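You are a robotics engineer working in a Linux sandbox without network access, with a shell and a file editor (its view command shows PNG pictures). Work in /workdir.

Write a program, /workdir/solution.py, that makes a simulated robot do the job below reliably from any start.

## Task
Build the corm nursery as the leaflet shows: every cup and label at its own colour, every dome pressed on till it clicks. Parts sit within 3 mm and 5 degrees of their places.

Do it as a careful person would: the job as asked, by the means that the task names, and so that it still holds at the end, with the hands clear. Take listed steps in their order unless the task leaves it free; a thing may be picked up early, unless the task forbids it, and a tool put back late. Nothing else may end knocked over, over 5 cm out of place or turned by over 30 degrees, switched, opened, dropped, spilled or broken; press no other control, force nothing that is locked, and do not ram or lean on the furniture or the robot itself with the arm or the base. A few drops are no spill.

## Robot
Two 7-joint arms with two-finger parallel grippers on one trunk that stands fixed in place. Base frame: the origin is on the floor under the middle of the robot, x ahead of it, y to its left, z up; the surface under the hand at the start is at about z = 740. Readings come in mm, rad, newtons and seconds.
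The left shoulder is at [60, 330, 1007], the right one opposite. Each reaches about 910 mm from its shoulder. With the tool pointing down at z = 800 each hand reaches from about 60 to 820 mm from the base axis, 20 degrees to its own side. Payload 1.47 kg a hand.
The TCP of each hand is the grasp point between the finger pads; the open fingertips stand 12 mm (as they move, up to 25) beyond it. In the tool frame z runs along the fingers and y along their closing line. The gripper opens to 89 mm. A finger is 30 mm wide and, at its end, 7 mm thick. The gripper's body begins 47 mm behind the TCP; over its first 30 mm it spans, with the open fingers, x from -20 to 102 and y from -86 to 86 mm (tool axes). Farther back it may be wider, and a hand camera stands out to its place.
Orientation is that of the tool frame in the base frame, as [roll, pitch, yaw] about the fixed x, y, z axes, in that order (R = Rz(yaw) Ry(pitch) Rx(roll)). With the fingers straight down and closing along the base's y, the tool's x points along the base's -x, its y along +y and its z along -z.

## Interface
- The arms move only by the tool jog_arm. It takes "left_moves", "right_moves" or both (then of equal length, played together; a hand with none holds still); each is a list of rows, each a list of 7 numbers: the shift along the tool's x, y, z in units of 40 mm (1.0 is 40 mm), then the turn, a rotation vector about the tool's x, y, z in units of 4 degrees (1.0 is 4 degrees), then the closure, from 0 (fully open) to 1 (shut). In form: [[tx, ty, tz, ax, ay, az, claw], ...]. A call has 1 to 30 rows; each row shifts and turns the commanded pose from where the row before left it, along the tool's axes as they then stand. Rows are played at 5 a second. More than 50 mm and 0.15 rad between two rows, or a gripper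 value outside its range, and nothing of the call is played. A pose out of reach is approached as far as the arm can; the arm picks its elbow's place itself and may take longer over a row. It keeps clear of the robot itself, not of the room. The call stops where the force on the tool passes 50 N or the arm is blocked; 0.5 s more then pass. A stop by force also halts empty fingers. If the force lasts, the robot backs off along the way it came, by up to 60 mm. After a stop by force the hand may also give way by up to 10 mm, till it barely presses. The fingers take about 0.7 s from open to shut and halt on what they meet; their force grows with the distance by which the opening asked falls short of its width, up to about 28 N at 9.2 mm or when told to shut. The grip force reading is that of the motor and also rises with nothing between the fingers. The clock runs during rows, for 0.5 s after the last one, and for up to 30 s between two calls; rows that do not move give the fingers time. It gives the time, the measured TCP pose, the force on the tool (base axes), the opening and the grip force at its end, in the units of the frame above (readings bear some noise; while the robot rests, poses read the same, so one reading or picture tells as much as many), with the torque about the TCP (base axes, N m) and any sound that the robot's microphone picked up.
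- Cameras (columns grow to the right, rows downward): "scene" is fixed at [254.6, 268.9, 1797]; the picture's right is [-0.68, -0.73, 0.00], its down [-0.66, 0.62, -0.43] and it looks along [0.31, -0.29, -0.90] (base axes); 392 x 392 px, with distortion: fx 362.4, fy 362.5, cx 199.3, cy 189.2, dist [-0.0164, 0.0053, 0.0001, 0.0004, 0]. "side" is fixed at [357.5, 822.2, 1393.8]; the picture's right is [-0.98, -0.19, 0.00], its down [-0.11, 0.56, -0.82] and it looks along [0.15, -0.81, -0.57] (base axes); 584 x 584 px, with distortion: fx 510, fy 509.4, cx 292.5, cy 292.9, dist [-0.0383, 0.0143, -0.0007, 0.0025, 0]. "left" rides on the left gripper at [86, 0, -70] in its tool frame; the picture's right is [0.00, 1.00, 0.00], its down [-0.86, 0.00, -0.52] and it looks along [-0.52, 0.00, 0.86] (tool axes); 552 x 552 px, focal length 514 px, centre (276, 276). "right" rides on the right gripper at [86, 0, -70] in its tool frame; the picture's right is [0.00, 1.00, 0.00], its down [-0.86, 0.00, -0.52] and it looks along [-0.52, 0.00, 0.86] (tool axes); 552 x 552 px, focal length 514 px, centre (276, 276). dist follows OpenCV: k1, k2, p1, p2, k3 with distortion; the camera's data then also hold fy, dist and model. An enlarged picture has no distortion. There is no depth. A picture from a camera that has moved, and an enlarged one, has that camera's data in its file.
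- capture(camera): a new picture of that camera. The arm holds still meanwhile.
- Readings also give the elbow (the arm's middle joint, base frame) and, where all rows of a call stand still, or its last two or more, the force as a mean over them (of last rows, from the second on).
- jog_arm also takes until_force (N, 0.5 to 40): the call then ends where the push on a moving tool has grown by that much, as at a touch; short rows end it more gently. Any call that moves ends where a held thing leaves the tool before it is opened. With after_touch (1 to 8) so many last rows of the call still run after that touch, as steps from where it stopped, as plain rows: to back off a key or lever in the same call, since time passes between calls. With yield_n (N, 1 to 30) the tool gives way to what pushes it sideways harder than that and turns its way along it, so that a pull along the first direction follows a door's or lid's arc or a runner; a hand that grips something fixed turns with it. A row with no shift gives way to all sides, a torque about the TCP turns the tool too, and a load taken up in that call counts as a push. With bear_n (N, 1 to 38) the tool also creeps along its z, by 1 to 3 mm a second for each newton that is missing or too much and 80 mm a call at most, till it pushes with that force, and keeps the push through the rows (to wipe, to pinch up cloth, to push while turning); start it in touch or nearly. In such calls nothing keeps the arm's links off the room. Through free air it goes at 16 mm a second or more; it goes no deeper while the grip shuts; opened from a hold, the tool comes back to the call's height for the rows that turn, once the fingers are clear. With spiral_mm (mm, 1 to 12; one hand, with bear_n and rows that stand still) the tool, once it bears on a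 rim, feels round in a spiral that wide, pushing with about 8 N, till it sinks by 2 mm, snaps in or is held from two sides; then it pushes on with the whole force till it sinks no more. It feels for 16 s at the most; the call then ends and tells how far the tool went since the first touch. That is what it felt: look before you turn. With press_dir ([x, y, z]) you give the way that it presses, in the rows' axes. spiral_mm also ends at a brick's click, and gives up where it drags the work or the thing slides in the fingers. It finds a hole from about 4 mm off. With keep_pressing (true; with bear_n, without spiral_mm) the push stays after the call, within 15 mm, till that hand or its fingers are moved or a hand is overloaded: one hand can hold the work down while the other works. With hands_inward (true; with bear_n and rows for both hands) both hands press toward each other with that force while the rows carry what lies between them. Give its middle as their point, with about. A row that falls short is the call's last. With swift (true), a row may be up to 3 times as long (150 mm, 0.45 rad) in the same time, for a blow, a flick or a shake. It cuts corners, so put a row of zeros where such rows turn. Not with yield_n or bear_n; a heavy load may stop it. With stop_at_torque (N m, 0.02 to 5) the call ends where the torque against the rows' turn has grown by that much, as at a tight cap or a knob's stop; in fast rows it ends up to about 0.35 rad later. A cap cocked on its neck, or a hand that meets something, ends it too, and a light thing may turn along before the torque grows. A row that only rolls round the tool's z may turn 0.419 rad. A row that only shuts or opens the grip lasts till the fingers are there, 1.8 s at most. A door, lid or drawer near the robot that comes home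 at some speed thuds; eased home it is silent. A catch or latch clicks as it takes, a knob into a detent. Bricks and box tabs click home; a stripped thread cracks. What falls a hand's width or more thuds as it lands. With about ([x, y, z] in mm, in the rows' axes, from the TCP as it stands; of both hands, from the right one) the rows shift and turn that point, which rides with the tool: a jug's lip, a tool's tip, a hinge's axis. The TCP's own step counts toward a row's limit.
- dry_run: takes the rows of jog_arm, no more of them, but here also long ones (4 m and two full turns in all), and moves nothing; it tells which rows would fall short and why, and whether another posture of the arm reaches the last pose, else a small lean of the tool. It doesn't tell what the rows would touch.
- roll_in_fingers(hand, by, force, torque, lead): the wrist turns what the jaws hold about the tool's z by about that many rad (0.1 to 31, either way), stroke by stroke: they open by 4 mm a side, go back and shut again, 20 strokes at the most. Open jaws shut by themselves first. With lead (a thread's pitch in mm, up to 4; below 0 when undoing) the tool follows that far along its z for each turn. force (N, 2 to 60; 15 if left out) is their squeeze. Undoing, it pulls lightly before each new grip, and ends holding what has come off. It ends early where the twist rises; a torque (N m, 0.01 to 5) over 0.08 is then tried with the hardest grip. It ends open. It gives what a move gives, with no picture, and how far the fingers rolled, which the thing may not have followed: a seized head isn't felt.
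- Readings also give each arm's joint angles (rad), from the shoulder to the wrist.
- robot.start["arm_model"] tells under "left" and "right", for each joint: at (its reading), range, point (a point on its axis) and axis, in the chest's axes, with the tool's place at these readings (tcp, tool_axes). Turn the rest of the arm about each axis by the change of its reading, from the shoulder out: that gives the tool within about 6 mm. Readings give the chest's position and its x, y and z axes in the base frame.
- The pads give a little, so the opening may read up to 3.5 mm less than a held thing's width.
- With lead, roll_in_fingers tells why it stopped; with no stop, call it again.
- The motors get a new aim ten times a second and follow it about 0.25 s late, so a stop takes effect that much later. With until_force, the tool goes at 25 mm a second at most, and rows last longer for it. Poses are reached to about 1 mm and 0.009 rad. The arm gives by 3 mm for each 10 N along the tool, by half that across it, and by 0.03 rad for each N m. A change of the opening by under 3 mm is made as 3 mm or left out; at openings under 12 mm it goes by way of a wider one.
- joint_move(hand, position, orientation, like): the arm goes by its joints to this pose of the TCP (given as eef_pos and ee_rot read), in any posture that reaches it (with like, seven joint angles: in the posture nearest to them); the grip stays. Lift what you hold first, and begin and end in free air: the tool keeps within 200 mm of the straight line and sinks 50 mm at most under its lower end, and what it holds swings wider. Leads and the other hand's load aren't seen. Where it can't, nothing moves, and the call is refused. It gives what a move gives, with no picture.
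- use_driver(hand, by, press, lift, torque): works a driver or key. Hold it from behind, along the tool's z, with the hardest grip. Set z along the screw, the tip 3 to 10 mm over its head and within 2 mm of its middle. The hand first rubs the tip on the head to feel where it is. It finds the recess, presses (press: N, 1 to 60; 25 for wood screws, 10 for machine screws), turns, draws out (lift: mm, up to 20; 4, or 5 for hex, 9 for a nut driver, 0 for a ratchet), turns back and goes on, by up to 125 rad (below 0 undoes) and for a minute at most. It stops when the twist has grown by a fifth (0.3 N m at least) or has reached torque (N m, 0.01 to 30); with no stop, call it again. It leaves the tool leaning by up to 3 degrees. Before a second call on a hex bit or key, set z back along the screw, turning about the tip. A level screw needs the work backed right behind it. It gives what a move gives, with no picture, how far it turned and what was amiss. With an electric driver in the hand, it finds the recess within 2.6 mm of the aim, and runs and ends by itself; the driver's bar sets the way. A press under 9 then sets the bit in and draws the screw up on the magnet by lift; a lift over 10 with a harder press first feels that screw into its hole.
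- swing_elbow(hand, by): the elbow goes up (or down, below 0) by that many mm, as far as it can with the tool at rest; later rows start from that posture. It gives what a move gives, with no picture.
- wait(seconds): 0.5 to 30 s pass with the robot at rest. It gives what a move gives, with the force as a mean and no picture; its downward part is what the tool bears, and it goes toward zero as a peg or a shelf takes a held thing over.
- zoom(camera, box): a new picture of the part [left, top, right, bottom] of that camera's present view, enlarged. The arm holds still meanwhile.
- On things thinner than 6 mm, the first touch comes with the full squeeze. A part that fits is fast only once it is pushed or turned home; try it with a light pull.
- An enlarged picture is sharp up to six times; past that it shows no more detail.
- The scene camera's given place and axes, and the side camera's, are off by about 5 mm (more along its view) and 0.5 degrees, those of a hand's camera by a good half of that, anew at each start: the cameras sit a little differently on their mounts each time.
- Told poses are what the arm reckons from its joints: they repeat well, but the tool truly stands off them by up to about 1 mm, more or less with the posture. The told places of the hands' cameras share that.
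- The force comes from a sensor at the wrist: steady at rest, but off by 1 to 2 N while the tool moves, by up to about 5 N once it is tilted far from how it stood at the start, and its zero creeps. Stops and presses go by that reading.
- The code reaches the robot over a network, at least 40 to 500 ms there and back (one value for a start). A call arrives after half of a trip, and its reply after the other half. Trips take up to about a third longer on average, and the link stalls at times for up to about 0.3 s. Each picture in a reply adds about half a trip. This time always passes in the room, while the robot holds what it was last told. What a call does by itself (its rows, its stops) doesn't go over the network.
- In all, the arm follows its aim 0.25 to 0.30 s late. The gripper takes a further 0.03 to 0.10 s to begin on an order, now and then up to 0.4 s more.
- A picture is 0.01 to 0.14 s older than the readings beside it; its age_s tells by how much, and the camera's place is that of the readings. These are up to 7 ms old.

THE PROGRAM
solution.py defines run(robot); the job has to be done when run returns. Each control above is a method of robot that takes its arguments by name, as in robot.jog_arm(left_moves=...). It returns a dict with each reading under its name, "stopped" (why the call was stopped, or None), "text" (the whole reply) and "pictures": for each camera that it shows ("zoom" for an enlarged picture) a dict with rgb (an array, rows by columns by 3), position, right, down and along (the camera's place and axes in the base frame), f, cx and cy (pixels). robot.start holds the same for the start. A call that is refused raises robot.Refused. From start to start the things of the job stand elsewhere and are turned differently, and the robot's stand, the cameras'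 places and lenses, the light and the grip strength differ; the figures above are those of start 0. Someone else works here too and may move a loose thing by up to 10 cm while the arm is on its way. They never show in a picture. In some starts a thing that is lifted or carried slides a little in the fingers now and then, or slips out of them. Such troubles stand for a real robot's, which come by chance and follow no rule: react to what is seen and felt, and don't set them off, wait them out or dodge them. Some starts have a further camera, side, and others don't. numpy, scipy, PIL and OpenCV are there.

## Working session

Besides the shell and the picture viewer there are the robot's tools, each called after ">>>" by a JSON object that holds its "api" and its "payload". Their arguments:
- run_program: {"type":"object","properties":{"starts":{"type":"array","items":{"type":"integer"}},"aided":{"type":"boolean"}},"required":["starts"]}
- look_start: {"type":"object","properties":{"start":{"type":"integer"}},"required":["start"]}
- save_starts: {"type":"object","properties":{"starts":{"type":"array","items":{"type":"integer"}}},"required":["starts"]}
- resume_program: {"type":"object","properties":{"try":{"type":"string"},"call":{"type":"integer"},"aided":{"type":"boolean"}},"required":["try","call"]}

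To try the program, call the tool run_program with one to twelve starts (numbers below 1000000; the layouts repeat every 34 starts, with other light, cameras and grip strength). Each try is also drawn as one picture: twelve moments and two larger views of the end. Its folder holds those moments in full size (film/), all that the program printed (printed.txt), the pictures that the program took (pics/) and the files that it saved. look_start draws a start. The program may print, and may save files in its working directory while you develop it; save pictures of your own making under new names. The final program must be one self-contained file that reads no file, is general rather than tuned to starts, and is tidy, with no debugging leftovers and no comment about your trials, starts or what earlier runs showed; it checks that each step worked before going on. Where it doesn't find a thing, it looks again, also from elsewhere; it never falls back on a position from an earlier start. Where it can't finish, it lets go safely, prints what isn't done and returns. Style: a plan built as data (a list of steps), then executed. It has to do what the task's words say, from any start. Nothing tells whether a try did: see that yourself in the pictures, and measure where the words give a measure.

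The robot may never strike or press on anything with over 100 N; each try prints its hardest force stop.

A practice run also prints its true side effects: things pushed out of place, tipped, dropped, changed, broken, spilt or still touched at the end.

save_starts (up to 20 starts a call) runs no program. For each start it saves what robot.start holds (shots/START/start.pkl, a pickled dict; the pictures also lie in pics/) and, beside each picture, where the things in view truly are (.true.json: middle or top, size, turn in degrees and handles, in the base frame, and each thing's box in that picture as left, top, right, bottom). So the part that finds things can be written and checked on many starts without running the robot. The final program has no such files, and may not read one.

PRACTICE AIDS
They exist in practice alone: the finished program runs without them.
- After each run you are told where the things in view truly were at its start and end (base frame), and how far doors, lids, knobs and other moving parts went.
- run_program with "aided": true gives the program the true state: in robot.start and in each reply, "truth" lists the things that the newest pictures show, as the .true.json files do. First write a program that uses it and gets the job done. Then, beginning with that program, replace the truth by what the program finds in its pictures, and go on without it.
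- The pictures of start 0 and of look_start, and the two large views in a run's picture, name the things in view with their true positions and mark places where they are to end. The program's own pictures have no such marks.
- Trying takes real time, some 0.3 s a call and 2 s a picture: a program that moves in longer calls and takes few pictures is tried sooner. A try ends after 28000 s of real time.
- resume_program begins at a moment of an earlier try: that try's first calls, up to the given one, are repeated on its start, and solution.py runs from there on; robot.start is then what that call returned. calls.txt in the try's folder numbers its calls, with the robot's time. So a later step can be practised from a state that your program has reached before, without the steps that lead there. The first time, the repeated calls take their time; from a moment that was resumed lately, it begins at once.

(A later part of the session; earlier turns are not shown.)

```bash
cd /workdir; wc -l src/*; cat dev/build.sh; cat src/a_head.py src/b_arm.py
```

```text
   83 src/a_head.py
  212 src/b_arm.py
  193 src/c_shapes.py
  181 src/d_vision.py
  330 src/e_find.py
  147 src/f_room.py
  648 src/g_job.py
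 1794 total
#!/bin/sh
cd /workdir; cat src/[a-z]_*.py "$@" > solution.py; python3 -c "import ast;ast.parse(open('solution.py').read())"
"""Builds the corm nursery: legs, deck, white cups, purple cups, domes, labels.

Lengths are in mm and angles in degrees. Places are in the robot's base frame.
"""
from collections import Counter
from dataclasses import dataclass, field, replace
from itertools import islice, product

import cv2
import numpy as np
from scipy.optimize import least_squares
from scipy.spatial.transform import Rotation

TABLE = 740.0
UP = np.array([0.0, 0.0, 1.0])


class Trouble(Exception):
    """A step didn't work; the text tells why."""


def vec(*values):
    return np.array(values, float)


def unit(v):
    return v / np.linalg.norm(v, axis=-1, keepdims=True)


def cross(a, b):
    return vec(a[1] * b[2] - a[2] * b[1], a[2] * b[0] - a[0] * b[2], a[0] * b[1] - a[1] * b[0])


def turn(axis, degrees):
    return Rotation.from_rotvec(np.radians(degrees) * np.asarray(axis, float)).as_matrix()


def heading(v):
    return np.degrees(np.arctan2(v[1], v[0]))


def wrap(degrees, period=360.0):
    return (degrees + period / 2) % period - period / 2


def tool_axes(yaw, tilt):
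    """Fingers down, the camera toward yaw, the tips swung toward the camera's side by tilt."""
    return turn(UP, yaw) @ turn((0, 1, 0), -tilt) @ np.diag([1.0, -1.0, -1.0])



@dataclass(eq=False)
class Pose:
    place: np.ndarray
    axes: np.ndarray = field(default_factory=lambda: np.eye(3))

    @property
    def yaw(self):
        return heading(self.axes[:, 0])

    @property
    def lean(self):
        return np.degrees(np.arccos(np.clip(self.axes[2, 2], -1, 1)))

    def point(self, local):
        return self.place + np.asarray(local, float) @ self.axes.T

    def local(self, points):
        return (points - self.place) @ self.axes

    def moved(self, shift):
        return replace(self, place=self.place + shift)

    def carry(self, other):
        """Other, given in this pose's frame, in the outer frame."""
        return replace(other, place=self.point(other.place), axes=self.axes @ other.axes)

    def relate(self, other):
        """Other, given in the outer frame, in this pose's frame."""
        return replace(other, place=self.local(other.place), axes=self.axes.T @ other.axes)

    def inverse(self):
        return Pose(-self.place @ self.axes, self.axes.T)


# ---------------------------------------------------------------- the arms

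FULL_OPENING = 89.0
CAMERA = Pose(vec(86, 0, -70), unit(np.array([[0, 1, 0], [-0.86, 0, -0.52], [-0.52, 0, 0.86]])).T)
ROW_SHIFT, ROW_TURN, MAX_ROWS, REST_ROWS = 32.0, 7.5, 28, 2
GIVE = 0.62  # mm that the aim runs ahead of the tool for each newton of push


def tip_depth(opening):
    """How far the fingertips stand beyond the TCP."""
    swing = 35.5 - (FULL_OPENING - opening) / 2
    return np.sqrt(55.0 ** 2 - swing ** 2) - 30.0


def aimed_at(point, distance, yaw, tilt):
    """The tool's pose from which its camera has the point in the middle of the picture."""
    axes = tool_axes(yaw, tilt)
    return Pose(point - axes @ CAMERA.point((0, 0, distance)), axes)


class Arm:
    """One arm.

    aim is its commanded pose, tool the measured one and held its load in the tool's frame.
    mate is the other arm; post is the room that the hand takes while it steadies the deck.
    """

    def __init__(self, robot, side):
        self.robot, self.side, self.sign = robot, side, 1 if side == "left" else -1
        model = robot.start["arm_model"][side]
        joints = np.array(model["point"], float)
        hand = np.array(model["tcp"], float) - joints[5]
        along = np.array(model["tool_axes"][2], float)
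        self.shoulder = joints[0] + np.array(robot.start["chest position"], float)
        self.upper, self.fore = np.linalg.norm(joints[3] - joints[1]), np.linalg.norm(joints[5] - joints[3])
        self.crook = np.arccos(abs(unit(joints[5] - joints[3]) @ unit(vec(*model["axis"][4]))))
        self.wrist_back = abs(hand @ along)
        self.wrist_aside = np.linalg.norm(hand - (hand @ along) * along)
        self.rest = Pose(vec(520, self.sign * 620, 1110), tool_axes(self.sign * 20, 0))
        self.sounds = ""
        self.read(robot.start)
        self.aim, self.claw, self.mount_error = self.tool, 0.0, np.zeros(6)
        self.stuck, self.shortfalls, self.snags = False, 0, []
        self.held, self.hold, self.origin = None, None, None
        self.mate, self.post = None, None

    def read(self, reply):
        self.reply = reply
        self.tool = Pose(np.array(reply[self.side + "_eef_pos"], float),
                         Rotation.from_euler("xyz", reply[self.side + "_ee_rot"]).as_matrix())
        self.opening, self.force = reply[self.side + "_opening"], reply[self.side + "_force"]
        self.sounds += "".join(row for row in reply.get("text", "").splitlines() if row.startswith("heard"))

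    @property
    def load(self):
        """The held thing, where it is now."""
        return self.tool.carry(self.held)

    @property
    def held_tilt(self):
        """The tool's tilt at which its load is upright."""
        along = self.held.axes[:, 2]
        return wrap(np.degrees(np.arctan2(along[0], -along[2])) - 45) + 45

    @property
    def heard_snap(self):
        return "snap" in self.sounds or "click" in self.sounds

    @property
    def wound_up(self):
        """Whether the shoulder's or the wrist's joints have turned against each other, or the wrist may flip."""
        joints = self.reply[self.side + "_joint angles"]
        turned = max(abs(joints[n]) for n in (0, 2, 4))
        return self.stuck or (turned > 2.6 if self.held else turned > 2.1 or joints[5] < 0.1)

    def grips(self, width):
        return abs(self.opening - width) < min(3.5, width / 2)

    def crowding(self, points, margin):
        """How far the points must rise to clear the other hand, if that steadies the deck."""
        return self.mate.post.overlap(points, margin) if self.mate.post else -np.inf

    def bearing(self, place):
        return heading(place - self.shoulder)

    def twist(self, pose):
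        """The camera's side, counted from the way the arm points; the wrist can't pass 180."""
        return wrap(pose.yaw - self.bearing(pose.place))

    def posture(self, pose):
        """With the elbow up: the wrist's place from the shoulder, and its roll, bend and twist in rad."""
        along = pose.axes[:, 2]
        flange = pose.place - self.wrist_back * along - self.shoulder
        forearm = outward = unit(flange * (1, 1, 0))
        for _ in range(3):
            level = vec(-outward[1], outward[0], 0)
            hinge = unit(cross(forearm, along) + 1e-6 * level)
            hinge *= np.sign(hinge @ level)
            aside = cross(along, hinge)
            wrist = flange - self.wrist_aside * aside
            span, outward = np.linalg.norm(wrist), unit(wrist * (1, 1, 0))
            corner = np.arccos(np.clip((span ** 2 + self.fore ** 2 - self.upper ** 2) / (2 * span * self.fore), -1, 1))
            slope = np.arcsin(wrist[2] / span) - corner - self.crook
            forearm = np.cos(slope) * outward + np.sin(slope) * UP
        roll, twist = np.arccos(np.clip([hinge @ level, aside @ pose.axes[:, 0]], -1, 1))
        return wrist, roll, np.arctan2(forearm @ aside, forearm @ along), twist

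    def strain(self, pose, spare=12.0):
        """How awkward the pose is for the arm; infinite where it is out of reach or the wrist may flip."""
        wrist, roll, bend, twist = self.posture(pose)
        span = np.linalg.norm(wrist)
        if not (215 if bend > 0.2 else 290) < span < self.upper + self.fore - spare or np.hypot(*wrist[:2]) < 120:
            return np.inf
        if roll > (1.4 if bend > 0.2 else 0.4) or twist > 2.7 or abs(self.twist(pose)) > 155:
            return np.inf
        return (twist / 2.0) ** 4 + (roll / 1.15) ** 4 + (0.3 / max(bend, 0.17)) ** 2 + (240 / span) ** 8

    def reaches(self, pose, spare=12.0):
        return self.strain(pose, spare) < np.inf

    def within_reach(self, pose):
        """The pose, drawn toward the shoulder as far as need be."""
        inward = unit((self.shoulder - pose.place) * (1, 1, 0))
        for _ in range(60):
            if np.linalg.norm(self.posture(pose)[0]) <= self.upper + self.fore - 8.0:
                break
            pose = pose.moved(4.0 * inward)
        return pose

    def path(self, start, goal, step=ROW_SHIFT):
        """Poses a row apart up to goal; the wrist turns the way in which it is free."""
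        spin = self.twist(goal) - self.twist(start) + wrap(self.bearing(goal.place) - self.bearing(start.place))
        swing = Rotation.from_matrix(start.axes.T @ turn(UP, -spin) @ goal.axes).as_rotvec()
        angle = abs(spin) + np.degrees(np.linalg.norm(swing))
        count = int(np.ceil(max(np.linalg.norm(goal.place - start.place) / step, angle / ROW_TURN, 1)))
        poses = [Pose(start.place + share * (goal.place - start.place),
                      turn(UP, share * spin) @ start.axes @ Rotation.from_rotvec(share * swing).as_matrix())
                 for share in np.arange(1, count + 1) / count]
        return [self.within_reach(pose) for pose in poses]

    def jog(self, poses, **options):
        """Plays the poses as rows of one call; tells whether the call was stopped."""
        rows = []
        for before, pose in zip([self.aim, *poses], poses):
            step = before.relate(pose)
            swing = np.degrees(Rotation.from_matrix(step.axes).as_rotvec())
            rows.append([*(step.place / 40.0).tolist(), *(swing / 4.0).tolist(), self.claw])
        self.read(self.robot.jog_arm(**{self.side + "_moves": rows}, **options))
        stopped = bool(self.reply["stopped"])
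        self.aim = replace(poses[-1], place=self.tool.place) if stopped else poses[-1]
        return stopped

    def play(self, poses):
        """Plays the poses, in as many calls as it takes, and comes to rest at the last."""
        poses = poses + poses[-1:] * REST_ROWS
        for part in np.array_split(np.arange(len(poses)), np.ceil(len(poses) / MAX_ROWS)):
            if self.jog([poses[i] for i in part]):
                self.aim = self.tool
                raise Trouble(f"the {self.side} arm was stopped: {self.reply['stopped']}")

    def move(self, *goals):
        """Goes through free air by way of the goals, with a halt at each so that no corner is cut."""
        poses = [self.aim]
        for goal in goals:
            if np.linalg.norm(goal.place - poses[-1].place) > 0.01 or goal is goals[-1]:
                poses += poses[-1:] * REST_ROWS * (len(poses) > 1) + self.path(poses[-1], goal)
        self.play(poses[1:])
        if np.linalg.norm(self.tool.place - self.aim.place) > 2.0:
            self.aim = replace(self.aim, place=self.tool.place)
            self.play(self.path(self.aim, poses[-1]))
        shift = self.tool.place - self.aim.place
        swing = Rotation.from_matrix(self.aim.axes.T @ self.tool.axes).as_rotvec()
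        if np.linalg.norm(shift) > 6.0 or np.degrees(np.linalg.norm(swing)) > 3.0:
            self.aim, self.stuck, self.shortfalls = self.tool, True, self.shortfalls + 1
            raise Trouble(f"the {self.side} arm fell short")
        self.aim = Pose(self.aim.place + 0.4 * shift, self.aim.axes @ Rotation.from_rotvec(0.4 * swing).as_matrix())

    def take_posture(self, pose):
        """Goes by the joints to a pose in free air, with the elbow up; tells whether the robot found a way."""
        bearing, twist = self.sign * np.radians([self.bearing(pose.place), self.twist(pose)])
        try:
            self.read(self.robot.joint_move(
                hand=self.side, position=pose.place.tolist(), like=[-float(bearing), 0.3, 0, 1.5, 0, 1.2, float(twist)],
                orientation=Rotation.from_matrix(pose.axes).as_euler("xyz").tolist()))
        except self.robot.Refused:
            return False
        self.aim, self.stuck = self.tool, False
        if self.reply["stopped"]:
            raise Trouble(f"the {self.side} arm was stopped: {self.reply['stopped']}")
        return True

    def lower(self, distance, step, force):
        """Goes straight down, step by step; tells whether it met something on the way."""
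        poses = self.path(self.aim, self.aim.moved(-UP * distance), step)
        return any(self.jog(poses[i:i + MAX_ROWS], until_force=force) for i in range(0, len(poses), MAX_ROWS))

    def press(self, force, rows, shift=np.zeros(3), **options):
        """Bears down with the force for so many rows, over which the hand goes sideways by the shift."""
        poses = [self.aim.moved(shift * (n + 1) / rows) for n in range(rows)]
        if not self.jog(poses, bear_n=force, press_dir=(-UP @ self.aim.axes).tolist(), **options):
            height = self.tool.place[2] - GIVE * max(self.force[2], 0)
            self.aim = replace(self.aim, place=vec(*self.aim.place[:2], height))

    def set_opening(self, opening):
        self.claw = float(np.clip(1 - opening / FULL_OPENING, 0, 1))
        self.jog([self.aim] * 3)

    def look(self):
        picture = self.robot.capture(camera=self.side)["pictures"][self.side]
        return View(picture, Fingers(self.tool.place, self.tool.axes, opening=self.opening), self.mount_error)
```

```bash
cd /workdir; cat src/g_job.py
```

```text
# ---------------------------------------------------------------- the plan

DECK_FOOT = BASE_FLOOR + LEG_SHOULDER
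CUP_FOOT = DECK_FOOT + DECK_PLATE - CUP_FLANGE

# For each kind of part: how far over its seat it first meets the nursery, and the pushes (N) tried to bring it home.
SEATING = {"leg": (14, (10, 12, 15)), "deck": (9, (8, 12, 15)), "cup": (27, (5, 8)),
           "dome": (8, (10, 21, 30)), "label": (22, (6, 10, 12))}


@dataclass(frozen=True)
class Step:
    """One entry of the plan; a part's seat is given in the frame of the nursery's base."""
    name: str
    action: str
    kind: str = None
    seat: tuple = None
    colour: str = None
    steadied: bool = False  # whether the free hand holds the deck down meanwhile


def build_plan():
    rings = [(f"{colour} cup {n}", colour, x, y) for colour, row in RINGS.items() for n, (x, y) in enumerate(row, 1)]
    return [
        Step("measure the cameras and find the parts", "prepare"),
        *[Step(f"leg {n} on its peg", "fit", "leg", (x, y, BASE_FLOOR)) for n, (x, y) in enumerate(PEGS, 1)],
        Step("deck on the legs", "fit", "deck", (0, 0, DECK_FOOT)),
        *[Step(f"{cup} in its ring", "fit", "cup", (x, y, CUP_FOOT), colour) for cup, colour, x, y in rings],
        *[Step(f"dome on {cup}", "fit", "dome", (x, y, CUP_FOOT + CUP_STEP), steadied=True) for cup, _, x, y in rings],
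        *[Step(f"{colour} label in its socket", "fit", "label", (x, y, DECK_FOOT + DECK_PLATE), colour, steadied=True)
          for colour, (x, y) in SOCKETS.items()],
        Step("look over the finished nursery", "sign_off"),
    ]


# ---------------------------------------------------------------- the table, and getting about over it

SURVEY_SPOTS = ((470, 330, 21), (720, 330, 30), (710, 50, 30), (470, 50, 21))
SURVEY_HEIGHT, FREE_AIR = 1250.0, 1020.0
CLOSE_UPS = ((-75, 12), (0, 36), (75, 12), (0, 0))


class Table:
    """Knows what stands where, and moves the arms between the things."""

    def __init__(self, robot, plan):
        self.plan, self.done = plan, []
        self.arms = [Arm(robot, side) for side in ("left", "right")]
        self.arms[0].mate, self.arms[1].mate = self.arms[::-1]
        self.views, self.backdrops, self.tints = [], None, {}
        self.base, self.stand, self.loose = None, None, []
        self.doubted, self.last_mishap = None, Pose(np.zeros(3))
        self.clutter = Relief(np.full(MAP_SHAPE, TABLE))

    def seat(self, step):
        return self.base.carry(Thing(vec(*step.seat), kind=step.kind, colour=step.colour))

    def fitted(self, but=None):
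        return [self.seat(step) for step in self.done if step.kind and step is not but]

    def things(self, but=None):
        return [thing for thing in (self.base, self.stand, *self.loose, *self.fitted()) if thing not in (None, but)]

    def neighbours(self, part):
        return [thing for thing in self.things(but=part) if apart(thing, part) < 130 or thing.kind == "deck"]

    def wanted(self):
        return Counter((step.kind, step.colour) for step in self.plan if step.kind and step not in self.done)

    def park(self, arm):
        if not arm.post and np.linalg.norm(arm.tool.place - arm.rest.place) > 20:
            self.travel(arm, arm.rest)

    def use(self, arm, helped=False):
        """Frees the arm and takes the other out of the way; if helped, the other may go on steadying the deck."""
        for helper in self.arms:
            if helper.post and (helper is arm or not helped):
                self.park(helper.mate)
                helper.post, helper.claw = None, 1.0
                helper.move(helper.aim.moved(UP * 80))
        for other in self.arms:
            if other is not arm:
                self.park(other)

    def swing(self, arm, goal):
        """Lifts the hand into free air and brings it over the goal by the joints, which unwinds the arm."""
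        level = max(FREE_AIR, arm.aim.place[2] + self.rise_needed(arm, [arm.aim], 40) + 70)
        over = arm.within_reach(goal.moved(UP * max(FREE_AIR - goal.place[2], 0)))
        for stop in (arm.aim.moved(UP * max(level - arm.aim.place[2], 0)), arm.rest):
            try:
                arm.move(stop)
            except Trouble:
                if self.rise_needed(arm, [arm.tool], 40) > -55:
                    raise
            if arm.take_posture(over) or arm.take_posture(arm.rest):
                return
        arm.stuck = False

    def rise_needed(self, arm, poses, margin):
        """How far the poses must rise for the hand and its load to pass over everything."""
        points = np.vstack([hand_points(arm.opening, FULL_OPENING * (1 - arm.claw)), *([arm.held.skin] if arm.held else [])])
        points = np.vstack([pose.point(points) for pose in poses])
        return max(Relief.of_things(self.things()).overlap(points, margin), self.clutter.overlap(points, 0) - margin,
                   arm.crowding(points, 26))

    def travel(self, arm, goal):
        """Goes up, across and down to the goal; the hand is held upright where it can't cross tilted."""
        if arm.wound_up or not arm.held and max(arm.aim.place[2], goal.place[2]) > FREE_AIR + 50:
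            self.swing(arm, goal)
        start = arm.aim
        stops = [pose.moved(UP * (min(start.place[2], goal.place[2]) - pose.place[2])) for pose in (start, goal)]
        if not all(arm.reaches(pose.moved(UP * 60), 0.0) for pose in arm.path(*stops)):
            stops[1:1] = [arm.within_reach(Pose(pose.place, tool_axes(pose.yaw, 0))) for pose in stops if pose.lean < 150]
        route = [pose for pair in zip(stops, stops[1:]) for pose in arm.path(*pair, step=12.0)]
        level = stops[0].place[2] + max(self.rise_needed(arm, [stops[0], *route], 22) + 18, 0)
        arm.move(*[pose.moved(UP * max(level - pose.place[2], 0)) for pose in (start, *stops[1:-1], goal)], goal)

    def hover(self, arm, pose, least):
        """Travels to where the hand stands clear above the pose, and takes a picture there."""
        self.travel(arm, arm.within_reach(pose.moved(UP * max(least, self.rise_needed(arm, [pose], 22) + 14))))
        view = arm.look()
        sort_colours(view, self.tints[arm])
        return view

    def back_off(self, arm):
        lift = max(self.rise_needed(arm, [arm.tool], 10) + 14, 35)
        arm.move(arm.aim.moved(UP * (arm.tool.place[2] + lift - arm.aim.place[2])))

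    def close_ups(self, point, distance, arm=None):
        """Pictures of the point from several sides."""
        arm = arm or self.arms[int(point[1] < 0)]
        self.use(arm)
        arm.claw, views = 0.0, []
        for side, tilt in CLOSE_UPS:
            poses = (aimed_at(point, distance, arm.bearing(point) + side * 0.97 ** abs(n), tilt + 3 * n)
                     for n in sorted(range(-10, 20), key=abs))
            views += [self.hover(arm, pose, 0) for pose in [pose for pose in poses if arm.strain(pose) < 3][:1]]
        if len(views) < 2:
            raise Trouble("the camera can't be brought over the place")
        return views

    def scan(self):
        """Takes pictures of the whole table from above."""
        self.views = []
        for arm in self.arms:
            self.use(arm)
            arm.claw, views = 0.0, []
            for x, y, tilt in SURVEY_SPOTS:
                self.travel(arm, aimed_at(vec(x, arm.sign * y, SURVEY_HEIGHT), 0, 0, tilt))
                views.append(arm.look())
            self.tints[arm] = wood_tint(views)
            for view in views:
                sort_colours(view, self.tints[arm])
            self.views += views

    def measure_mounts(self):
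        wood, _, purple, grey = mosaic(self.views, TABLE + DECK_PLATE)
        deck, count = find_deck(wood, purple, grey), len(SURVEY_SPOTS)
        for arm, views in ((self.arms[1], self.views[count:]), (self.arms[0], self.views[:count])):
            arm.mount_error = measure_mount(self.close_ups(deck.place, 290, arm), deck)
            for view in views:
                view.set_mount(arm.mount_error)

    def find_nursery(self):
        """Finds the base, by the deck once that is on."""
        if self.wanted()["deck", None]:
            wood, green, _, _ = mosaic(self.views, TABLE + BASE_FLOOR)
            base = confirm(self.views, find_green_plate("base", wood, green), 5, 3)
            turned = self.base and abs(wrap(base.yaw - self.base.yaw)) > 90
            return replace(base, axes=turn(UP, 180 * bool(turned)) @ base.axes)
        wood, _, purple, grey = mosaic(self.views, TABLE + DECK_FOOT + DECK_PLATE)
        on_deck = [self.base.relate(part) for part in self.fitted() if part.kind in ("cup", "label")]
        decks = [confirm(self.views, replace(guess.moved(UP * DECK_FOOT), kind="deck"), 8, 3,
                         others=[guess.carry(part) for part in on_deck])
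                 for guess in (self.base, find_deck(wood, purple, grey))]
        return replace(max(decks, key=lambda deck: deck.match).moved(-UP * DECK_FOOT), kind="base")

    def take_stock(self):
        """Finds the nursery and all that stands upright on the table in the pictures of the last scan."""
        views, wanted, base = self.views, self.wanted(), self.find_nursery()
        wood, green, purple, grey = mosaic(views, TABLE + BASE_FLOOR)
        stand = confirm(views, find_green_plate("stand", wood, green), 2, 4)
        if min(base.match, stand.match) < 0.25:
            raise Trouble("the nursery's base or the labels' stand wasn't found")
        self.base, self.stand, self.loose = base, stand, []
        if wanted["deck", None]:
            self.loose += [deck for deck in [confirm(views, find_deck(wood, purple, grey), 6, 3)] if deck.match > 0.7]
        self.loose += find_round_parts(views, wanted, self.things())
        self.loose += find_labels(views, self.stand, [colour for colour in SOCKETS if wanted["label", colour]])
        if self.doubted:
            self.loose = [part for part in self.loose if part.sort != self.doubted.sort or apart(part, self.doubted) > 6]
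        self.backdrops = self.backdrops or [find_backdrop(view, self.things()) for view in views]
        self.clutter = Relief.of_clutter(find_clutter(views, self.things()))

    def hints(self, views, backdrops, kind, colour):
        """Where the patch of a part that isn't accounted for may be, likeliest first."""
        things = self.things()
        if kind == "deck":
            layers = [(height, *mosaic(views, TABLE + height)) for height in (4, 16, 28, 40)]
            decks = [find_deck(wood, purple, grey).moved(UP * height) for height, wood, _, purple, grey in layers]
            return sorted(decks, key=lambda deck: -deck.match)[:1]
        evidence = [patch_evidence(view, things, kind, colour) * (1 - mask)[..., None] for view, mask in zip(views, backdrops)]
        relief = Relief.of_things(things)
        floor, ceiling = np.minimum(relief.widened(0), TABLE + DECK_FOOT + DECK_PLATE), relief.widened(30) + 60
        hints = [Thing(place, kind=kind, colour=colour, match=mark)
                 for mark, place in find_patches(views, evidence, kind, floor, ceiling)]
        return sorted(hints, key=lambda hint: -hint.match * (1 + (apart(hint, self.last_mishap) < 160)))

    def search(self, kind, colour):
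        """Looks closely, from several sides, wherever a missing part may lie."""
        for hint in self.hints(self.views, self.backdrops, kind, colour)[:4]:
            views = self.close_ups(hint.place, 320 if kind == "deck" else 230)
            nearer = [near for near in self.hints(views, [1 - view.free for view in views], kind, colour)
                      if apart(near, hint) < 40]
            part = find_pose(views, (nearer or [hint])[0], self.neighbours(hint))
            if part.match > 0.48 and not any(old.kind == kind and np.linalg.norm(old.place - part.place) < 12
                                             for old in self.things()):
                self.loose.append(part)
                self.clutter = Relief.of_clutter(find_clutter(self.views, self.things()))
                return
        raise Trouble(f"a {kind} wasn't found")

    def holds(self, views, step):
        """Whether the pictures show the step's part in its seat."""
        seat = self.seat(step)
        others = [thing for thing in (self.base, *self.fitted(but=step)) if apart(thing, seat) < 160]
        fit = settle(views, sweep(views, seat, (2, 2, 0, 0, 0, 0), others), (2, 2, 2, 3, 3, 0), others)
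        alike = step.kind != "dome" or max(likeness(view, fit) for view in views) > 0.3
        return alike and fit.match > 0.4 and np.linalg.norm(fit.place - seat.place) < 3.0 and fit.lean < 4.0

    def measure_nursery(self, views, others=()):
        """Finds the nursery again, close to where it was."""
        fitted = self.fitted()
        deck = next((part for part in fitted if part.kind == "deck"), None)
        guess = deck or replace(self.base, kind="frame" if len(fitted) == len(PEGS) else "base")
        hiding = [*others, *[part for part in fitted if part is not deck and guess.kind != "frame"]]
        fit = locate(views, guess, 6, 2 if deck or len(views) > 1 else 0, hiding)
        if fit.match < 0.45:
            raise Trouble("the nursery isn't where it was")
        base = fit.carry(guess.relate(self.base))
        self.base = replace(base, place=vec(*base.place[:2], TABLE), axes=turn(UP, base.yaw))

    def inspect(self):
        """Takes the steps whose parts have left their seats off the list of those done."""
        has_deck = not self.wanted()["deck", None]
        steps = [step for step in self.done if step.kind and (step.kind == "leg") != has_deck]
        if not steps:
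            return []
        views = self.close_ups(self.base.place + UP * DECK_FOOT, 330)
        self.measure_nursery(views)
        doubtful = [step for step in steps if not self.holds(views, step)]
        undone = [step for step in doubtful if not self.holds(self.close_ups(self.seat(step).place + UP * 30, 220), step)]
        self.done = [step for step in self.done if step not in undone]
        return undone

    def find_all(self):
        """Accounts for every part, in the pictures of the last scan or in closer ones."""
        self.take_stock()
        self.inspect()
        for kind, colour in (self.wanted() - Counter(part.sort for part in self.loose)).elements():
            self.search(kind, colour)


# ---------------------------------------------------------------- handling the parts

TRIES, DETOURS, DETOUR_COST, DRAG_LENGTH = 8, 2, 45.0, 48.0
STEADYING_PUSH = 4.0  # N


@dataclass
class Way:
    """Which arm takes which part, and the tool's pose in the frame of the part and of its seat."""
    cost: float
    arm: Arm
    part: Thing
    hold: Hold
    pick: Pose
    put: Pose = None


class Builder(Table):
    """Does the steps of the plan."""

    def ways(self, part, hold, tilts):
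        relief = Relief.of_things(self.things(but=part))
        for arm, tilt in product(self.arms, tilts):
            if arm.mate.post and arm.sign * (arm.mate.tool.place[1] - part.place[1]) > 0:
< truncated lines 290-364 >
....point((0, 0, tip_depth(arm.hold.width) - 7))
        play = (2, 0.5, 2, 0.7, 1.5, 1.0 * (load.kind == "deck"))
        guesses = load, sweep([view], load, (9, 0, 9, 0, 12, 0), frame=frame, pivot=pivot)
        kept, slid = (settle([view], guess, play, frame=frame, pivot=pivot) for guess in guesses)
        arm.held = arm.tool.relate(slid if slid.match > kept.match + 0.12 else kept)

    def measure_seat(self, view, step, load):
        """The step's seat as it shows in a picture taken over it."""
        if step.kind != "deck":
            self.measure_nursery([view], [load])
        seat = self.seat(step)
        if step.kind == "leg":
            peg = locate([view], replace(seat, kind="peg"), 3, 0, [load])
            return seat.moved((peg.place - seat.place) * (peg.match > 0.4))
        if step.kind == "dome":
            cup = Thing(seat.place - UP * CUP_STEP, kind="cup")
            deck = next(part for part in self.fitted() if part.kind == "deck")
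            return seat.moved(settle([view], cup, (1, 1, 0, 0, 0, 0), [load, deck]).place - cup.place)
        return seat

    def insert(self, arm, seat):
        """Brings the held part down into the seat; tells whether it got as deep as it should."""
        spin = arm.load.yaw - seat.yaw
        spin = spin if arm.hold.sides is ALL_ROUND else 180 * round(spin / 180)
        goal = replace(seat, axes=turn(UP, spin) @ seat.axes).carry(arm.held.inverse())
        (entry, pushes), height = SEATING[seat.kind], arm.aim.place[2] - goal.place[2]
        arm.move(goal.moved(UP * height))
        if arm.lower(height - entry - 6, 5.0, 5.0):
            return False
        arm.move(goal.moved(UP * (entry + 6) + (goal.place - arm.tool.place) * (0.6, 0.6, 0)))
        arm.sounds = ""
        if not arm.lower(entry + 13, 2.0, 4.0):
            return False
        for push in pushes:
            if not arm.grips(arm.hold.width):
                return False
            arm.press(push, 10)
            deep = arm.tool.place[2] - goal.place[2] < 2.0 + 1.5 * (seat.kind == "dome")
            if arm.heard_snap if seat.kind == "dome" and deep else deep or seat.kind == "dome":
                break
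        return deep

    def let_go(self, arm):
        """Opens the fingers and lifts the hand off the part, which is given back as it then stands."""
        part, arm.held = arm.load, None
        arm.set_opening(arm.hold.width + arm.hold.release)
        return part

    def put(self, arm, pose, measure_seat):
        """Carries the held part to the pose and brings it home in the seat that measure_seat finds there."""
        kind = arm.held.kind
        for _ in range(3):
            view = self.hover(arm, pose.moved(turn(UP, pose.yaw) @ vec(-22 * (kind != "deck"), 0, 0)), SEATING[kind][0] + 12)
            self.measure_load(view, arm)
            if self.insert(arm, measure_seat(view)):
                return self.let_go(arm)
            self.back_off(arm)
        raise Trouble(f"the {kind} doesn't go home")

    def resting_attitudes(self, arm):
        """Attitudes of the tool, each with its cost, that stand its load up or leave it as it lay."""
        options = [(arm.origin.axes @ arm.held.axes.T, 20)]
        if arm.held.kind in TIPPING_LEAN:
            most = TIPPING_LEAN[arm.held.kind]
            leans = (0, most / 2, most) if abs(arm.held_tilt) > 30 else (0,)
            options = options * bool(arm.origin.lean > 45) + [
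                (tool_axes(0, arm.held_tilt - np.sign(arm.held_tilt) * lean), 6 * lean / most) for lean in leans]
        return options

    def free_places(self, arm, near):
        """Poses of the tool that leave its load on a bare part of the table, best first."""
        relief, found = Relief.of_things(self.things()), []
        points = hand_points(arm.hold.width, arm.hold.width + arm.hold.release)
        spots = [vec(x, y, TABLE) for x in range(320, 801, 20) for y in range(-480, 481, 20)]
        spots = sorted([vec(*near.place[:2], TABLE), *spots], key=lambda spot: np.linalg.norm(spot - near.place))
        for (axes, extra), spin in product(self.resting_attitudes(arm), range(0, 360, 20)):
            pose = Pose(np.zeros(3), turn(UP, spin + arm.tool.yaw - heading(axes[:, 0])) @ axes)
            load, margin = pose.carry(arm.held), 8 if arm.held.kind == "deck" else 26
            foot = vec(*load.place[:2], max(min(load.lowest, pose.point(points)[:, 2].min() - 1.2), load.lowest - 4.0))
            pose, cloud = pose.moved(-foot), load.skin - foot + UP
            bare = (spot for spot in spots if max(ground.overlap(cloud + spot, margin) for ground in (relief, self.clutter)) < 0)
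            for spot in islice((spot for spot in bare if arm.reaches(pose.moved(spot))), 12):
                cost = pose_cost(arm, pose.moved(spot), points, relief, self.clutter) + np.linalg.norm(spot - near.place) / 80
                if load.lean > 45:
                    regrip = Pose(vec(*(spot + pose.place)[:2], TABLE + 34), tool_axes(heading(load.axes[:, 2]), -35))
                    cost += min(pose_cost(arm, regrip, points, relief, self.clutter), 60)
                found.append((cost + extra + abs(wrap(spin)) / 120, pose.moved(spot)))
        return [pose for cost, pose in sorted(found, key=lambda pair: pair[0]) if cost < np.inf]

    def return_label(self, arm):
        """Puts the held label into a free slot of the stand, if the hand gets to one."""
        _, grip, slot = self.best_slot(arm, arm.held, arm.hold, arm.held_tilt)
        if grip is None:
            return None

        def measure_slot(view):
            labels = [part for part in self.loose if part.kind == "label"]
            self.stand = locate([view], self.stand, 5, 3, [arm.load, *labels])
            return self.stand.carry(slot)
        self.put(arm, self.stand.carry(slot).carry(grip), measure_slot)
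        return self.stand.carry(slot)

    def stand_on_table(self, arm, near):
        """Leaves the held part on a bare place, upright if the arm can turn it so."""
        places = self.free_places(arm, near)
        while places:
            meant = places[0].carry(arm.held)
            self.measure_load(self.hover(arm, places[0], 25), arm)
            pose = meant.moved(UP * (arm.load.place[2] - meant.place[2])).carry(arm.held.inverse())
            if arm.reaches(pose):
                arm.move(pose)
            if arm.lower(arm.load.lowest - TABLE + 8, 3.0, 3.0) and arm.load.lowest < TABLE + 8:
                part = self.let_go(arm)
                upright = replace(part, place=vec(*part.place[:2], TABLE), axes=turn(UP, part.yaw), stray=False)
                return upright if part.lean < 45 else part
            self.back_off(arm)
            places = [other for other in places if apart(other, places[0]) > 70]
        raise Trouble(f"there is no room to set the {arm.held.kind} down")

    def set_down(self, arm, near):
        """Stands the held part on the table, or a label in the stand."""
        part = arm.held.kind == "label" and self.return_label(arm) or self.stand_on_table(arm, near)
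        self.loose.append(part)
        self.back_off(arm)
        if part.stray:
            raise Trouble(f"the {part.kind} had to be laid down another way round")

    def drag(self, part):
        """Rolls a lying part into the open under the tips of the shut fingers."""
        relief, skin, options = Relief.of_things(self.things(but=part)), part.skin, []
        top = skin[skin[:, 2] > skin[:, 2].max() - 1.5].mean(0)
        for yaw in heading(part.axes[:, 2]) + np.arange(0, 360, 30):
            way = turn(UP, yaw)[:, 0]
            crowding = sum(max(ground.overlap(skin + length * way, margin), 0) for ground in (relief, self.clutter)
                           for length in (15, 25, 35) for margin in (0, 6, 12))
            for arm, side, tilt in product(self.arms, (yaw, yaw + 180), (0, 15, 30)):
                axes = tool_axes(side, tilt)
                pose = Pose(top - 12 * way - tip_depth(0) * axes[:, 2] + UP * 15 * np.sin(np.radians(tilt)), axes)
                cost = sum(pose_cost(arm, end, hand_points(0), relief, self.clutter)
                           for end in (pose.moved(UP * 2), pose.moved(UP * 2 + DRAG_LENGTH * way)))
                options.append((cost + crowding + tilt + 60 * abs(way @ part.axes[:, 2]), arm, pose, way))
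        cost, arm, pose, way = min(options, key=lambda option: option[0])
        if cost < np.inf:
            self.use(arm)
            arm.claw = 1.0
            self.travel(arm, pose.moved(UP * 20))
            if arm.lower(28, 2.0, 2.5):
                arm.press(4, 20, DRAG_LENGTH * way)
            self.back_off(arm)

    def best_post(self, helper, kind):
        """Where the helper is least in the way of the open seats of this kind, if it gets to the deck at all."""
        deck = next(part for part in self.fitted() if part.kind == "deck")
        seats = np.array([self.seat(step).place for step in self.plan if step.kind == kind and step not in self.done])
        relief, points, options = Relief.of_things(self.things()), hand_points(0), []
        for pose in steadying_poses(deck):
            cloud = pose.point(points)
            high = cloud[cloud[:, 2] > deck.place[2] + 80]
            room = np.linalg.norm((high[:, None] - seats)[..., :2], axis=-1).min()
            cost = pose_cost(helper, pose.moved(UP * 3), points, relief, self.clutter)
            options.append((cost + max(140 - room, 0) / 8 - helper.sign * high[:, 1].mean() / 25, pose))
        cost, pose = min(options, key=lambda option: option[0])
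        return pose if cost < np.inf else None

    def steady(self, helper, pose):
        """Holds the deck down with the helper's fingertips; a hand that held it so far stays till then."""
        self.use(helper, helped=True)
        helper.claw = 1.0
        self.travel(helper, pose.moved(UP * 30))
        if helper.lower(25, 2.5, 3.0):
            raise Trouble("the hand met something on its way to the deck")
        helper.press(STEADYING_PUSH, 10, keep_pressing=True)
        if abs(helper.tool.place[2] - pose.place[2]) > 4.0:
            raise Trouble("the hand didn't come to rest on the deck")
        helper.post = Relief.of_points(helper.tool.point(hand_points(0)))

    def empty_hands(self):
        """Sets down whatever is still held and lifts the hands clear."""
        for arm in (arm for arm in self.arms if not arm.post):
            if arm.held and arm.grips(arm.hold.width):
                self.set_down(arm, arm.origin)
            elif arm.claw > 0:
                arm.held = None
                arm.set_opening(max(arm.opening, 0) + 8)
                self.swing(arm, arm.rest)
            arm.claw = 0.0

    # ---- the actions of the plan

    def prepare(self, step):
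        for arm in self.arms:
            self.swing(arm, arm.rest)
        self.scan()
        self.measure_mounts()
        self.find_all()

    def open_way(self, step):
        """A way of a part straight to its seat; if there is none, the part is first stood up or moved."""
        for _ in range(DETOURS + 1):
            way, part = self.choose_way(step), self.candidates(step)[0]
            if way is None:
                if part.lean > 45:
                    self.drag(part)
                break
            if way.put:
                return way
            self.pick(way)
            self.set_down(way.arm, way.part if way.part.stray else self.seat(step))
        raise Trouble(f"no hand gets both to a {step.kind} and to its seat")

    def fit(self, step):
        way = self.open_way(step)
        if step.steadied and not way.arm.mate.post and (post := self.best_post(way.arm.mate, step.kind)):
            self.steady(way.arm.mate, post)
            way = self.open_way(step)
        arm = way.arm
        if step.kind == "deck":
            self.measure_nursery(self.close_ups(self.base.place + UP * DECK_FOOT, 300, arm))
        self.pick(way)
        part = self.put(arm, self.seat(step).carry(way.put), lambda view: self.measure_seat(view, step, arm.load))
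        if step.kind == "deck" and abs(wrap(part.yaw - self.base.yaw)) > 90:
            self.base = replace(self.base, axes=turn(UP, 180) @ self.base.axes)
        if step.kind == "dome" and not arm.heard_snap:
            self.back_off(arm)
            raise Trouble("the dome didn't click")
        self.done.append(step)
        self.back_off(arm)
        arm.claw = 0.0
        view = self.hover(arm, replace(arm.tool, place=vec(*arm.tool.place[:2], self.seat(step).carry(way.put).place[2])), 45)
        if not self.holds([view], step):
            raise Trouble(f"the {step.kind} doesn't show in its seat")

    def sign_off(self, step):
        undone = self.inspect()
        if undone:
            raise Trouble("not in place: " + ", ".join(step.name for step in undone))
        self.use(None)

    def execute(self, refusal):
        """Works through the plan; after any trouble it takes stock anew and goes on from the first open step."""
        troubles, lost = Counter(), False
        while step := next((step for step in self.plan if step not in self.done), None):
            try:
                if lost:
                    self.empty_hands()
                    if step.action != "prepare":
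                        self.scan()
                        self.find_all()
                    lost = False
                    continue
                getattr(self, step.action)(step)
                if step not in self.done:
                    self.done.append(step)
            except (Trouble, refusal) as trouble:
                print(f"{step.name}: {trouble}")
                arm = max(self.arms, key=lambda arm: (not arm.post, apart(arm.tool, arm.rest)))
                arm.snags.append(arm.tool)
                self.last_mishap = arm.tool
                troubles[step], lost = troubles[step] + 1, True
                if troubles[step] >= TRIES:
                    return

    def release(self, arm):
        """Lowers a part that couldn't be set down in a better place till it rests on something, and lets go."""
        if arm.held:
            arm.lower(arm.load.lowest - TABLE + 8, 3.0, 3.0)
            self.let_go(arm)
            self.back_off(arm)

    def stand_down(self, refusal):
        """Leaves the hands empty and clear, as far as that can be done."""
        for action, *arguments in ((self.empty_hands,), *[(self.release, arm) for arm in self.arms], (self.use, None)):
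            try:
                action(*arguments)
            except (Trouble, refusal) as trouble:
                print(f"while clearing the hands: {trouble}")


def run(robot):
    plan = build_plan()
    builder = Builder(robot, plan)
    builder.execute(robot.Refused)
    builder.stand_down(robot.Refused)
    open_steps = [step.name for step in plan if step not in builder.done]
    print("Not done: " + "; ".join(open_steps) if open_steps else "The nursery is built.")
```

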